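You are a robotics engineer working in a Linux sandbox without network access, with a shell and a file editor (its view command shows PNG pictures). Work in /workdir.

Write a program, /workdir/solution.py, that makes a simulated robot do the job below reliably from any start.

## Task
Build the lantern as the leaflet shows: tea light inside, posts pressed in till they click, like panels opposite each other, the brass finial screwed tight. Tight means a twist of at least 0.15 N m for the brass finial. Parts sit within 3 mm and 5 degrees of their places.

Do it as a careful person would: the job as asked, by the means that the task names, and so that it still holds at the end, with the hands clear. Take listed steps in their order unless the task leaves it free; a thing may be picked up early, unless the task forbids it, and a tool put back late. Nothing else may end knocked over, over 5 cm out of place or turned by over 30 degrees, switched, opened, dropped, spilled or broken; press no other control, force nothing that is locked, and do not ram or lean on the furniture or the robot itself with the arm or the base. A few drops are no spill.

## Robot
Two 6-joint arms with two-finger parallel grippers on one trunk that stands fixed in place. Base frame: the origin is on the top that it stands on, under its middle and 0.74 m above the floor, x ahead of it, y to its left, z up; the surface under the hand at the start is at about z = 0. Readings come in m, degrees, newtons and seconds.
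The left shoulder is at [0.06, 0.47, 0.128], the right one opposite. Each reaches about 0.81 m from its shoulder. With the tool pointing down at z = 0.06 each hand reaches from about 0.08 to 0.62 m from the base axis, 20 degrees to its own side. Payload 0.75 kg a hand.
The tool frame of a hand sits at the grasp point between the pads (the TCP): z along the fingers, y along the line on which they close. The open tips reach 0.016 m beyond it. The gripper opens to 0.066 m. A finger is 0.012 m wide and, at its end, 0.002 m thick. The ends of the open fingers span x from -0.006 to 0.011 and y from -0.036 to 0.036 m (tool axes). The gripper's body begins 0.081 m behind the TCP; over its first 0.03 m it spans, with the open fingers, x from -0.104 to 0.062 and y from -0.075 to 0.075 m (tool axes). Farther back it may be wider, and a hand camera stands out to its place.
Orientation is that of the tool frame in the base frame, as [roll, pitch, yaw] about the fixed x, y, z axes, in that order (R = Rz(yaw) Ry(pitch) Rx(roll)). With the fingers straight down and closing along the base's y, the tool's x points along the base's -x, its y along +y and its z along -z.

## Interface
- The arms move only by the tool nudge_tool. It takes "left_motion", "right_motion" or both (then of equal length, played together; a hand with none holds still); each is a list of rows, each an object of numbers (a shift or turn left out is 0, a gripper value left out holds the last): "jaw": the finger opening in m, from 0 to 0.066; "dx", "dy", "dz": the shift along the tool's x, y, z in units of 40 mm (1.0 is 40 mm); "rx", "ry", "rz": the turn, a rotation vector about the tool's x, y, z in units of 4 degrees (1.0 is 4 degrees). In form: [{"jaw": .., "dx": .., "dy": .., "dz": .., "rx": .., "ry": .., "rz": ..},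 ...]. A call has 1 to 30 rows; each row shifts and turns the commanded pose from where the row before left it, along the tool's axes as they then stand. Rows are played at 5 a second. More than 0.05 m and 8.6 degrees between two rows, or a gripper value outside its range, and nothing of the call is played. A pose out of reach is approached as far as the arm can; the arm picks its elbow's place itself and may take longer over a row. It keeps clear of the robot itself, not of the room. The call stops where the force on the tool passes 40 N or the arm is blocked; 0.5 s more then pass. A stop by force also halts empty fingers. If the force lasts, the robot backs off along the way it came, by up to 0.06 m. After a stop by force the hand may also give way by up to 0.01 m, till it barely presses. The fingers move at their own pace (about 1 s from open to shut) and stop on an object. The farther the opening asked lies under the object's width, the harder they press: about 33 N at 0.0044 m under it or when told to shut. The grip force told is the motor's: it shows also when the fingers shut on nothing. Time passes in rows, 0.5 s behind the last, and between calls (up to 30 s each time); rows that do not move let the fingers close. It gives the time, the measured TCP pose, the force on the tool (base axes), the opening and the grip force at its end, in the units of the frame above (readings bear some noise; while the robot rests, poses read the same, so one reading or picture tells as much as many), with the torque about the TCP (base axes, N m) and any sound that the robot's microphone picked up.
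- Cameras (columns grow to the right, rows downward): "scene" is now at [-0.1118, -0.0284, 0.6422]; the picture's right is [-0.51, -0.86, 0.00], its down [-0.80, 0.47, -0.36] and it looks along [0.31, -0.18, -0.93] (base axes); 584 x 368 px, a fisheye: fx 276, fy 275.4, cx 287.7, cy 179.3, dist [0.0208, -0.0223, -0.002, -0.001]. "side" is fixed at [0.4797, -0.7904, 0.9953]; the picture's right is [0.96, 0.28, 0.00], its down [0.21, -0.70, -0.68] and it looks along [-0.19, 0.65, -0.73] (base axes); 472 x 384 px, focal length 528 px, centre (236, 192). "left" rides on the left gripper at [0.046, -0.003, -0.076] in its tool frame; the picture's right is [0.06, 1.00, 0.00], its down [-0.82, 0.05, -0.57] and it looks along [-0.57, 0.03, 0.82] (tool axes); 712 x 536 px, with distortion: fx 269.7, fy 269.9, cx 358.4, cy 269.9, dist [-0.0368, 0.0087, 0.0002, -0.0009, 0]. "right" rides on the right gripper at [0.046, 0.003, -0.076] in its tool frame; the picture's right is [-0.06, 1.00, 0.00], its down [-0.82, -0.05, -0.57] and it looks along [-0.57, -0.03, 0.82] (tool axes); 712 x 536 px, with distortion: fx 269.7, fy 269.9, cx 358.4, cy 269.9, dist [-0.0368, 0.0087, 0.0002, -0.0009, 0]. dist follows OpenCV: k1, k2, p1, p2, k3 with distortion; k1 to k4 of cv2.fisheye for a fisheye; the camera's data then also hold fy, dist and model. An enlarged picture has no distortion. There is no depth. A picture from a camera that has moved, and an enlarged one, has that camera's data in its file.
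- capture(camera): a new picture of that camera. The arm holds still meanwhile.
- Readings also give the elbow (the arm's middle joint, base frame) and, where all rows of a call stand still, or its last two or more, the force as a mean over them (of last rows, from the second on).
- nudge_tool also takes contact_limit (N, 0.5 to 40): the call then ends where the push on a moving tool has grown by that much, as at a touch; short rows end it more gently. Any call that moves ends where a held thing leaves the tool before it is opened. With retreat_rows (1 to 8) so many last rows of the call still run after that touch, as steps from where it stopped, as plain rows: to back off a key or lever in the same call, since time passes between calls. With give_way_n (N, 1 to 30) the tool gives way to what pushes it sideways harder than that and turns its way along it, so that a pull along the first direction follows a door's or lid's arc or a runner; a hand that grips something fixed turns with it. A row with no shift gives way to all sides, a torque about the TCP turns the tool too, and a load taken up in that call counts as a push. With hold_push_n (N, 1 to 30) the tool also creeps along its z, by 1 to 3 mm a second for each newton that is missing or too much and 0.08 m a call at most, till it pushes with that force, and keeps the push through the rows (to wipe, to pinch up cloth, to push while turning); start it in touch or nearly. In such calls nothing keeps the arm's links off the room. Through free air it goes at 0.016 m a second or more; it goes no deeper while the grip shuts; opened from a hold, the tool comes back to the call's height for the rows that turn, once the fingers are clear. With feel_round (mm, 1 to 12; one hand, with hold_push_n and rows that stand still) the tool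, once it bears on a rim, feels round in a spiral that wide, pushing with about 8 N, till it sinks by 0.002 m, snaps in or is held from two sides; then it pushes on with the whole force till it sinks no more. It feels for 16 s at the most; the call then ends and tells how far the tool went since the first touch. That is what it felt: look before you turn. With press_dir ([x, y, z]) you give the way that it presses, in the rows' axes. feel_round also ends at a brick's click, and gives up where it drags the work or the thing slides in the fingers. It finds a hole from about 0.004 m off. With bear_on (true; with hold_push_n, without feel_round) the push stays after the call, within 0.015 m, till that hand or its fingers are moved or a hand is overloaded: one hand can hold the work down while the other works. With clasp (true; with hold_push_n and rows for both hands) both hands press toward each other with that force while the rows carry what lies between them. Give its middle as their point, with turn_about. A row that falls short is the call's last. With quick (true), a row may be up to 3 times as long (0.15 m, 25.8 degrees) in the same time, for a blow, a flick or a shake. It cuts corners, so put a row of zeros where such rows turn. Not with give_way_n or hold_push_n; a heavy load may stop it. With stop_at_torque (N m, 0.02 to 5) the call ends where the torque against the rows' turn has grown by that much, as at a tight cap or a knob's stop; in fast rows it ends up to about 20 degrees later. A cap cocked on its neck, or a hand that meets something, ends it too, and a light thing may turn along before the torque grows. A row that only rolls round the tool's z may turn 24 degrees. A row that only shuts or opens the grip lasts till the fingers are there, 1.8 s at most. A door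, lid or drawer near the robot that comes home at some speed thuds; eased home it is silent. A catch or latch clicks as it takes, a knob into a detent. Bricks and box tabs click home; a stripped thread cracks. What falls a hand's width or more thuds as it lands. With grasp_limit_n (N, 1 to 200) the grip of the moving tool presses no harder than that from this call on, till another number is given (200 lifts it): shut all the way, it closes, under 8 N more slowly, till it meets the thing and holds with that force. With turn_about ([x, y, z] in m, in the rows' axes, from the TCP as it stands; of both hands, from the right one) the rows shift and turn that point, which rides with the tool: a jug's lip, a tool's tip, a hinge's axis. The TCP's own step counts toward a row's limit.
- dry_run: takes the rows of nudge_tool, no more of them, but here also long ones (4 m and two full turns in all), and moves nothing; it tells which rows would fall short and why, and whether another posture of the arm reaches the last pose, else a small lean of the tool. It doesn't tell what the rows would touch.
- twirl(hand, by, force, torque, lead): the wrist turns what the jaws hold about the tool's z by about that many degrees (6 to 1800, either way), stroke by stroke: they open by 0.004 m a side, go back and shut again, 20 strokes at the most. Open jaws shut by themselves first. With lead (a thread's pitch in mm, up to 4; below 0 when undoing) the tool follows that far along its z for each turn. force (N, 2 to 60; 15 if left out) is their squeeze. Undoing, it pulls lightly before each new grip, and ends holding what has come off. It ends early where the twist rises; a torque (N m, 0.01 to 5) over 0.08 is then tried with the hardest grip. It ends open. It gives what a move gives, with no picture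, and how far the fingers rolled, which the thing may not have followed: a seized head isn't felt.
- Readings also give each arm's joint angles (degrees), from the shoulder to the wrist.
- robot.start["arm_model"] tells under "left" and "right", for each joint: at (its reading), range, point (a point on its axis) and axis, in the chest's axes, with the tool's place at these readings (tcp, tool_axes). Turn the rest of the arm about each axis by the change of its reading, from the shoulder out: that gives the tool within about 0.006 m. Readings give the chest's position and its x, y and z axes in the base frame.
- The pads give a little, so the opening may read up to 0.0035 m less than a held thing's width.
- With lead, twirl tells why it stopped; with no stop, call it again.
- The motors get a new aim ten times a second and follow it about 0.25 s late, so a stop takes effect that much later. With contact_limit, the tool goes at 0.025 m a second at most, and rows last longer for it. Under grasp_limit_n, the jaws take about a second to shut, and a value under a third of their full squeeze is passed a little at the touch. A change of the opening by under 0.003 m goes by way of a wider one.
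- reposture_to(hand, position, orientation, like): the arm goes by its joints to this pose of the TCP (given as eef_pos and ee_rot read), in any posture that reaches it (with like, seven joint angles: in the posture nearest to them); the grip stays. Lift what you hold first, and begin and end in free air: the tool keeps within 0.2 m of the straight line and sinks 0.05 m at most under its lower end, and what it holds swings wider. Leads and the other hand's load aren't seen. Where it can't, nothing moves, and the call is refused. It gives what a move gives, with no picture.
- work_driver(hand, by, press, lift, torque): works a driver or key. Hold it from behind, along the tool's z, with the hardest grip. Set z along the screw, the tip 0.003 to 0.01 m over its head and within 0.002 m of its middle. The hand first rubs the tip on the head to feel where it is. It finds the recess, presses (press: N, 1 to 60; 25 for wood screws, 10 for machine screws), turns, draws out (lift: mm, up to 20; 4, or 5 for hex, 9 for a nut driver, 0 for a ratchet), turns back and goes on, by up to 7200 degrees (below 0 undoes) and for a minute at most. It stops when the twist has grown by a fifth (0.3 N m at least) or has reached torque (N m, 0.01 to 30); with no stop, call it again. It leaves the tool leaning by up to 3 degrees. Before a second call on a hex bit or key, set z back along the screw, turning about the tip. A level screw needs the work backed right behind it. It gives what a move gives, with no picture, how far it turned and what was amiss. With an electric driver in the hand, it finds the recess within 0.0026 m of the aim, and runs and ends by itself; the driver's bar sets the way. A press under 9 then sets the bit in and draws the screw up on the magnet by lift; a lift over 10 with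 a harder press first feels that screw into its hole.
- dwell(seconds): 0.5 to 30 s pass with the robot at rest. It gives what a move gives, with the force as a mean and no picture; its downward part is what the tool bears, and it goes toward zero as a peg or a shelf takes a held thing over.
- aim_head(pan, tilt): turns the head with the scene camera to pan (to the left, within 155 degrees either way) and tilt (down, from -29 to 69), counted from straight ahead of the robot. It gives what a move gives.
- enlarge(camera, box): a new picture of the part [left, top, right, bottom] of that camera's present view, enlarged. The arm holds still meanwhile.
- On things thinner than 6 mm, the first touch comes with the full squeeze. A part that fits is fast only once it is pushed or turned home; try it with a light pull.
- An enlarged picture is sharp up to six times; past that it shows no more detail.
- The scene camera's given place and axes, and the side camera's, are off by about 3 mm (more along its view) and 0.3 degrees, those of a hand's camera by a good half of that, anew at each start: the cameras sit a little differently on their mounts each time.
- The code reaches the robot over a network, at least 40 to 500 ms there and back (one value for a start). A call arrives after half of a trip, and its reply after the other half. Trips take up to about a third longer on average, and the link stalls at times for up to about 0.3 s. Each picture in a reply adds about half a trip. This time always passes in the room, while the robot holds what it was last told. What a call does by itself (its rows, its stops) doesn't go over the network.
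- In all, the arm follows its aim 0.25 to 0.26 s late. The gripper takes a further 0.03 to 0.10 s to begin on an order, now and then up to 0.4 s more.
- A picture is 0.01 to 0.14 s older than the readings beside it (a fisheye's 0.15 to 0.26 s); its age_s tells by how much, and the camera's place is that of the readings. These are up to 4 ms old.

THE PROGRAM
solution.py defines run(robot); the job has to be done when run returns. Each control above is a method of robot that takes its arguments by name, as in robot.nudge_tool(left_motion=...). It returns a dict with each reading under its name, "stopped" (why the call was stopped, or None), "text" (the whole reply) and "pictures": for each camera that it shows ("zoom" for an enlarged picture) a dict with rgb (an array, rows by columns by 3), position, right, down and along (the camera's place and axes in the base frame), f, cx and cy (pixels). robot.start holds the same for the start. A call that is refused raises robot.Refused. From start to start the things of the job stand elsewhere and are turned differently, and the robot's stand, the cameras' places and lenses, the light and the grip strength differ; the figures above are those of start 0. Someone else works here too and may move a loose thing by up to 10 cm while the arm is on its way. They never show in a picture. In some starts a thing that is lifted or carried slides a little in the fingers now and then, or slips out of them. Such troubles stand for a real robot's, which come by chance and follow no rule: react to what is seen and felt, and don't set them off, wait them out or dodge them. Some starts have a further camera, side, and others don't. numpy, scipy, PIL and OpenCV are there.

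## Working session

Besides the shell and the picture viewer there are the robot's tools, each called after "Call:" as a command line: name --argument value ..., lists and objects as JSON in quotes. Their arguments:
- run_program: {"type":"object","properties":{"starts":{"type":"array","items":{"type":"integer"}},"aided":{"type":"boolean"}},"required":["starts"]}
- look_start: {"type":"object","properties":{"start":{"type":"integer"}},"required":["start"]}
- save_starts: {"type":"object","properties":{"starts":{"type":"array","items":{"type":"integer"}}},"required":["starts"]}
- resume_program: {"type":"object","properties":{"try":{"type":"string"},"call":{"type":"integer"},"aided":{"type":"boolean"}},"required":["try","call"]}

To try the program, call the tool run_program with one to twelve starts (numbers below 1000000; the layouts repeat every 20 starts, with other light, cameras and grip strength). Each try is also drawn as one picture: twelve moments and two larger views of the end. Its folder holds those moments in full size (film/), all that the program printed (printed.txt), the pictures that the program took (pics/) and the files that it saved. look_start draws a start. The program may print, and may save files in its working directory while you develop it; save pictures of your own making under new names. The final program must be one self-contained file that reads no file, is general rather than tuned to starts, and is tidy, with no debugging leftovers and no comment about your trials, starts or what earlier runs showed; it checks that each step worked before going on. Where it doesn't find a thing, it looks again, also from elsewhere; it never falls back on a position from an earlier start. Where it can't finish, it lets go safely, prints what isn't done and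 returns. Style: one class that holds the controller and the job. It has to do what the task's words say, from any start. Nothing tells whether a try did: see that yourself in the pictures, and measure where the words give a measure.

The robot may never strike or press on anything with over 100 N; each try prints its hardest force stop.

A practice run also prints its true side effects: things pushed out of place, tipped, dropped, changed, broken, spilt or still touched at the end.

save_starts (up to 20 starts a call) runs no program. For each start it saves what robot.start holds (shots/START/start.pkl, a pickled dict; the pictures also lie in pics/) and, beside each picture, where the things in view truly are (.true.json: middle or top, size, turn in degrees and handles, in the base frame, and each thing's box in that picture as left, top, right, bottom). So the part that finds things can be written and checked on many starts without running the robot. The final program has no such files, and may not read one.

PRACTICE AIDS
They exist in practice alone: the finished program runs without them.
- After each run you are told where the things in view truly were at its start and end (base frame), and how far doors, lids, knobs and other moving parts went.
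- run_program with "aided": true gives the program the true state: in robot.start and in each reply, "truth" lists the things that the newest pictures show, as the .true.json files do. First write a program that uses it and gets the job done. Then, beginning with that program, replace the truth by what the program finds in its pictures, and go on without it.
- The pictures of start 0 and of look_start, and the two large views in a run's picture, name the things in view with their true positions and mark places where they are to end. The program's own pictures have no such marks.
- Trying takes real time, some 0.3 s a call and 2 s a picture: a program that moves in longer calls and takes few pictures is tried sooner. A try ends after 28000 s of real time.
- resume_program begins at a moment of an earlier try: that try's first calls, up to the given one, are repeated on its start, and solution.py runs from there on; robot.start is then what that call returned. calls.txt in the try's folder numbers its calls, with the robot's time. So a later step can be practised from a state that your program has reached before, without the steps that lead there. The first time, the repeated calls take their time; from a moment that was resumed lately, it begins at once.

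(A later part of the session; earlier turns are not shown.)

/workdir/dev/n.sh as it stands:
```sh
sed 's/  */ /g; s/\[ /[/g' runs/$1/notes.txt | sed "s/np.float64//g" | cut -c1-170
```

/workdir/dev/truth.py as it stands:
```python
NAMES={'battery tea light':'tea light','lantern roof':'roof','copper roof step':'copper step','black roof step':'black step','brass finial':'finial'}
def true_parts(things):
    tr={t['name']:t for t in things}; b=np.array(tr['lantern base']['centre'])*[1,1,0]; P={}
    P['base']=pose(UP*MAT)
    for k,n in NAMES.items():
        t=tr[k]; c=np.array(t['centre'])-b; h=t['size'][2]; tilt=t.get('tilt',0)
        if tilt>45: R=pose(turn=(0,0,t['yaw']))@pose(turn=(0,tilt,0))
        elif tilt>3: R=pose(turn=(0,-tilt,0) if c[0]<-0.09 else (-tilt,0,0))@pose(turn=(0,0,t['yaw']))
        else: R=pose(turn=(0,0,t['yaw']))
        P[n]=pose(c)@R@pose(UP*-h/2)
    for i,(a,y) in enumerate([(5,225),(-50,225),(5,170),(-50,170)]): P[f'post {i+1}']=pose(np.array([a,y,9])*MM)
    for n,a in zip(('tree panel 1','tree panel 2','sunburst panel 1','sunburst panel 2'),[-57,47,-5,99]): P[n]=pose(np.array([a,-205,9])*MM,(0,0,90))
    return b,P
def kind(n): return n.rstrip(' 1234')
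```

```bash
cd /workdir; for d in runs/036_start*; do echo "== ${d:14} taps $(grep -c PRESS $d/notes.txt) $(grep 'END' $d/notes.txt | cut -c1-150)"; grep "BUILT" $d/notes.txt | sed 's/np.int64//' | cut -c1-200; grep "MISHAP\|CRASH\|EVENT\|FAILED\|FORCED\|CYCLE 8\|True$" $d/notes.txt | grep -v "SEATED\|SEARCH" | sed 's/  */ /g'| cut -c1-130; done
```

```text
== 600 taps 5 [955 1830s] END 4 0 {'slips': np.int64(0)} 0.23
[584 1254s] BUILT 1 {'slips': (1)} 0.24 [([265, -45, 165], 89), ([264, -45, 164], -91), ([265, -45, 176], 178)]
[902 1694s] FORCED
[910 1700s] CYCLE 8 [ -5.8 5.7 145.1 -0. 0. -1.6] True
== 603 taps 3 [926 1696s] END 4 0 {'slips': np.int64(1)} 0.22
[575 1212s] BUILT 0 {'slips': (1)} 0.22 [([265, -45, 165], -1), ([265, -45, 164], -92), ([264, -46, 176], 88)]
[902 1631s] FORCED
[910 1637s] CYCLE 8 [ -0.1 -0.9 136.3 0. -0.1 -1.4] False
== 606 taps 12 [957 1683s] END 4 0 {'slips': np.int64(1)} 0.2
[573 1125s] BUILT 0 {'slips': (0)} 0.22 [([267, -1, 165], -3), ([266, 0, 165], -94), ([266, -1, 177], 176)]
[860 1413s] FORCED
[868 1417s] CYCLE 8 [ -2.6 1.1 145. 0.8 0.1 -3.7] True
== 608 taps 6 [867 1375s] END 4 0 {'slips': np.int64(0)} 0.2
[562 988s] BUILT 0 {'slips': (0)} 0.23 [([265, 55, 165], 179), ([265, 56, 164], -91), ([265, 56, 176], -92)]
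[806 1238s] FORCED
[814 1242s] CYCLE 8 [ -7.3 2. 146.1 -0.8 -0. -1.3] True
== 609 taps 4 [953 1598s] END 4 0 {'shifts': 1, 'slips': np.int64(0)} 0.25
[592 1144s] BUILT 0 {'shifts': 1, 'slips': (0)} 0.24 [([264, 55, 165], -91), ([264, 54, 164], -91), ([264, 55, 176], 89)]
[902 1484s] FORCED
[910 1490s] CYCLE 8 [ -2.9 -9. 145.5 0.1 0.3 -1.4] True
== 611 taps 6 [981 1660s] END 2 1 {'mishaps': 1, 'slips': np.int64(0)} 0.2
[656 1141s] BUILT 0 {'mishaps': 1, 'slips': (1)} 0.26 [([315, 3, 165], 178), ([315, 2, 165], -2), ([315, 2, 177], -93)]
[429 814s] MISHAP the black step has moved
[910 1435s] CYCLES FAILED the finial is not where it was
== 612 taps 3 [903 1614s] END 4 0 {'slips': np.int64(0)} 0.26
[553 1138s] BUILT 0 {'slips': (0)} 0.27 [([215, 55, 165], 179), ([215, 55, 164], -1), ([215, 55, 176], -92)]
[859 1512s] FORCED
[867 1518s] CYCLE 8 [ 1.7 6.5 145.5 0.1 0. -2.6] True
== 613 taps 7 [703 1253s] END 4 0 {'slips': np.int64(1)} 0.21
[567 1027s] BUILT 1 {'slips': (1)} 0.22 [([265, 3, 165], 179), ([264, 2, 165], -2), ([264, 2, 177], -2)]
[641 1089s] CYCLE 1 [ -1.2 -6.6 145.8 0.8 -0.1 0.1] True
[641 1089s] EVENT 2
== 614 taps 7 [964 1721s] END 4 0 {'shifts': 1, 'slips': np.int64(1)} 0.21
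[577 1175s] BUILT 0 {'shifts': 1, 'slips': (0)} 0.23 [([266, 55, 165], 179), ([266, 56, 165], -1), ([266, 55, 177], -92)]
[893 1548s] FORCED
[901 1554s] CYCLE 8 [ -0.9 -5.6 146.1 -0.8 0. -2. ] True
== 615 taps 3 [986 1423s] END 4 0 {'mishaps': 1, 'slips': np.int64(1)} 0.2
[602 1051s] BUILT 2 {'mishaps': 1, 'slips': (0)} 0.24 [([314, 6, 165], 180), ([314, 7, 164], 88), ([314, 7, 176], 178)]
[32 102s] MISHAP the tea light has moved
[936 1320s] FORCED
[944 1323s] CYCLE 8 [ -1.9 -4.2 145.9 -0.9 0.2 -0.8] True
== 617 taps 6 [1056 1667s] END 4 0 {'slips': np.int64(1)} 0.28
[620 1116s] BUILT 0 {'slips': (0)} 0.22 [([266, 6, 165], 179), ([265, 6, 164], -91), ([265, 6, 176], 88)]
[990 1504s] FORCED
[998 1509s] CYCLE 8 [ 7.4 6.4 145.3 -0.1 -0.3 -1.7] True
== 618 taps 6 [929 1619s] END 4 0 {'slips': np.int64(0)} 0.24
[560 1123s] BUILT 0 {'slips': (0)} 0.22 [([164, -46, 165], -91), ([164, -46, 164], 90), ([164, -46, 176], 179)]
[874 1482s] FORCED
[882 1488s] CYCLE 8 [ -3.7 -3.2 144.7 -0.2 -0.3 -0.6] True
```

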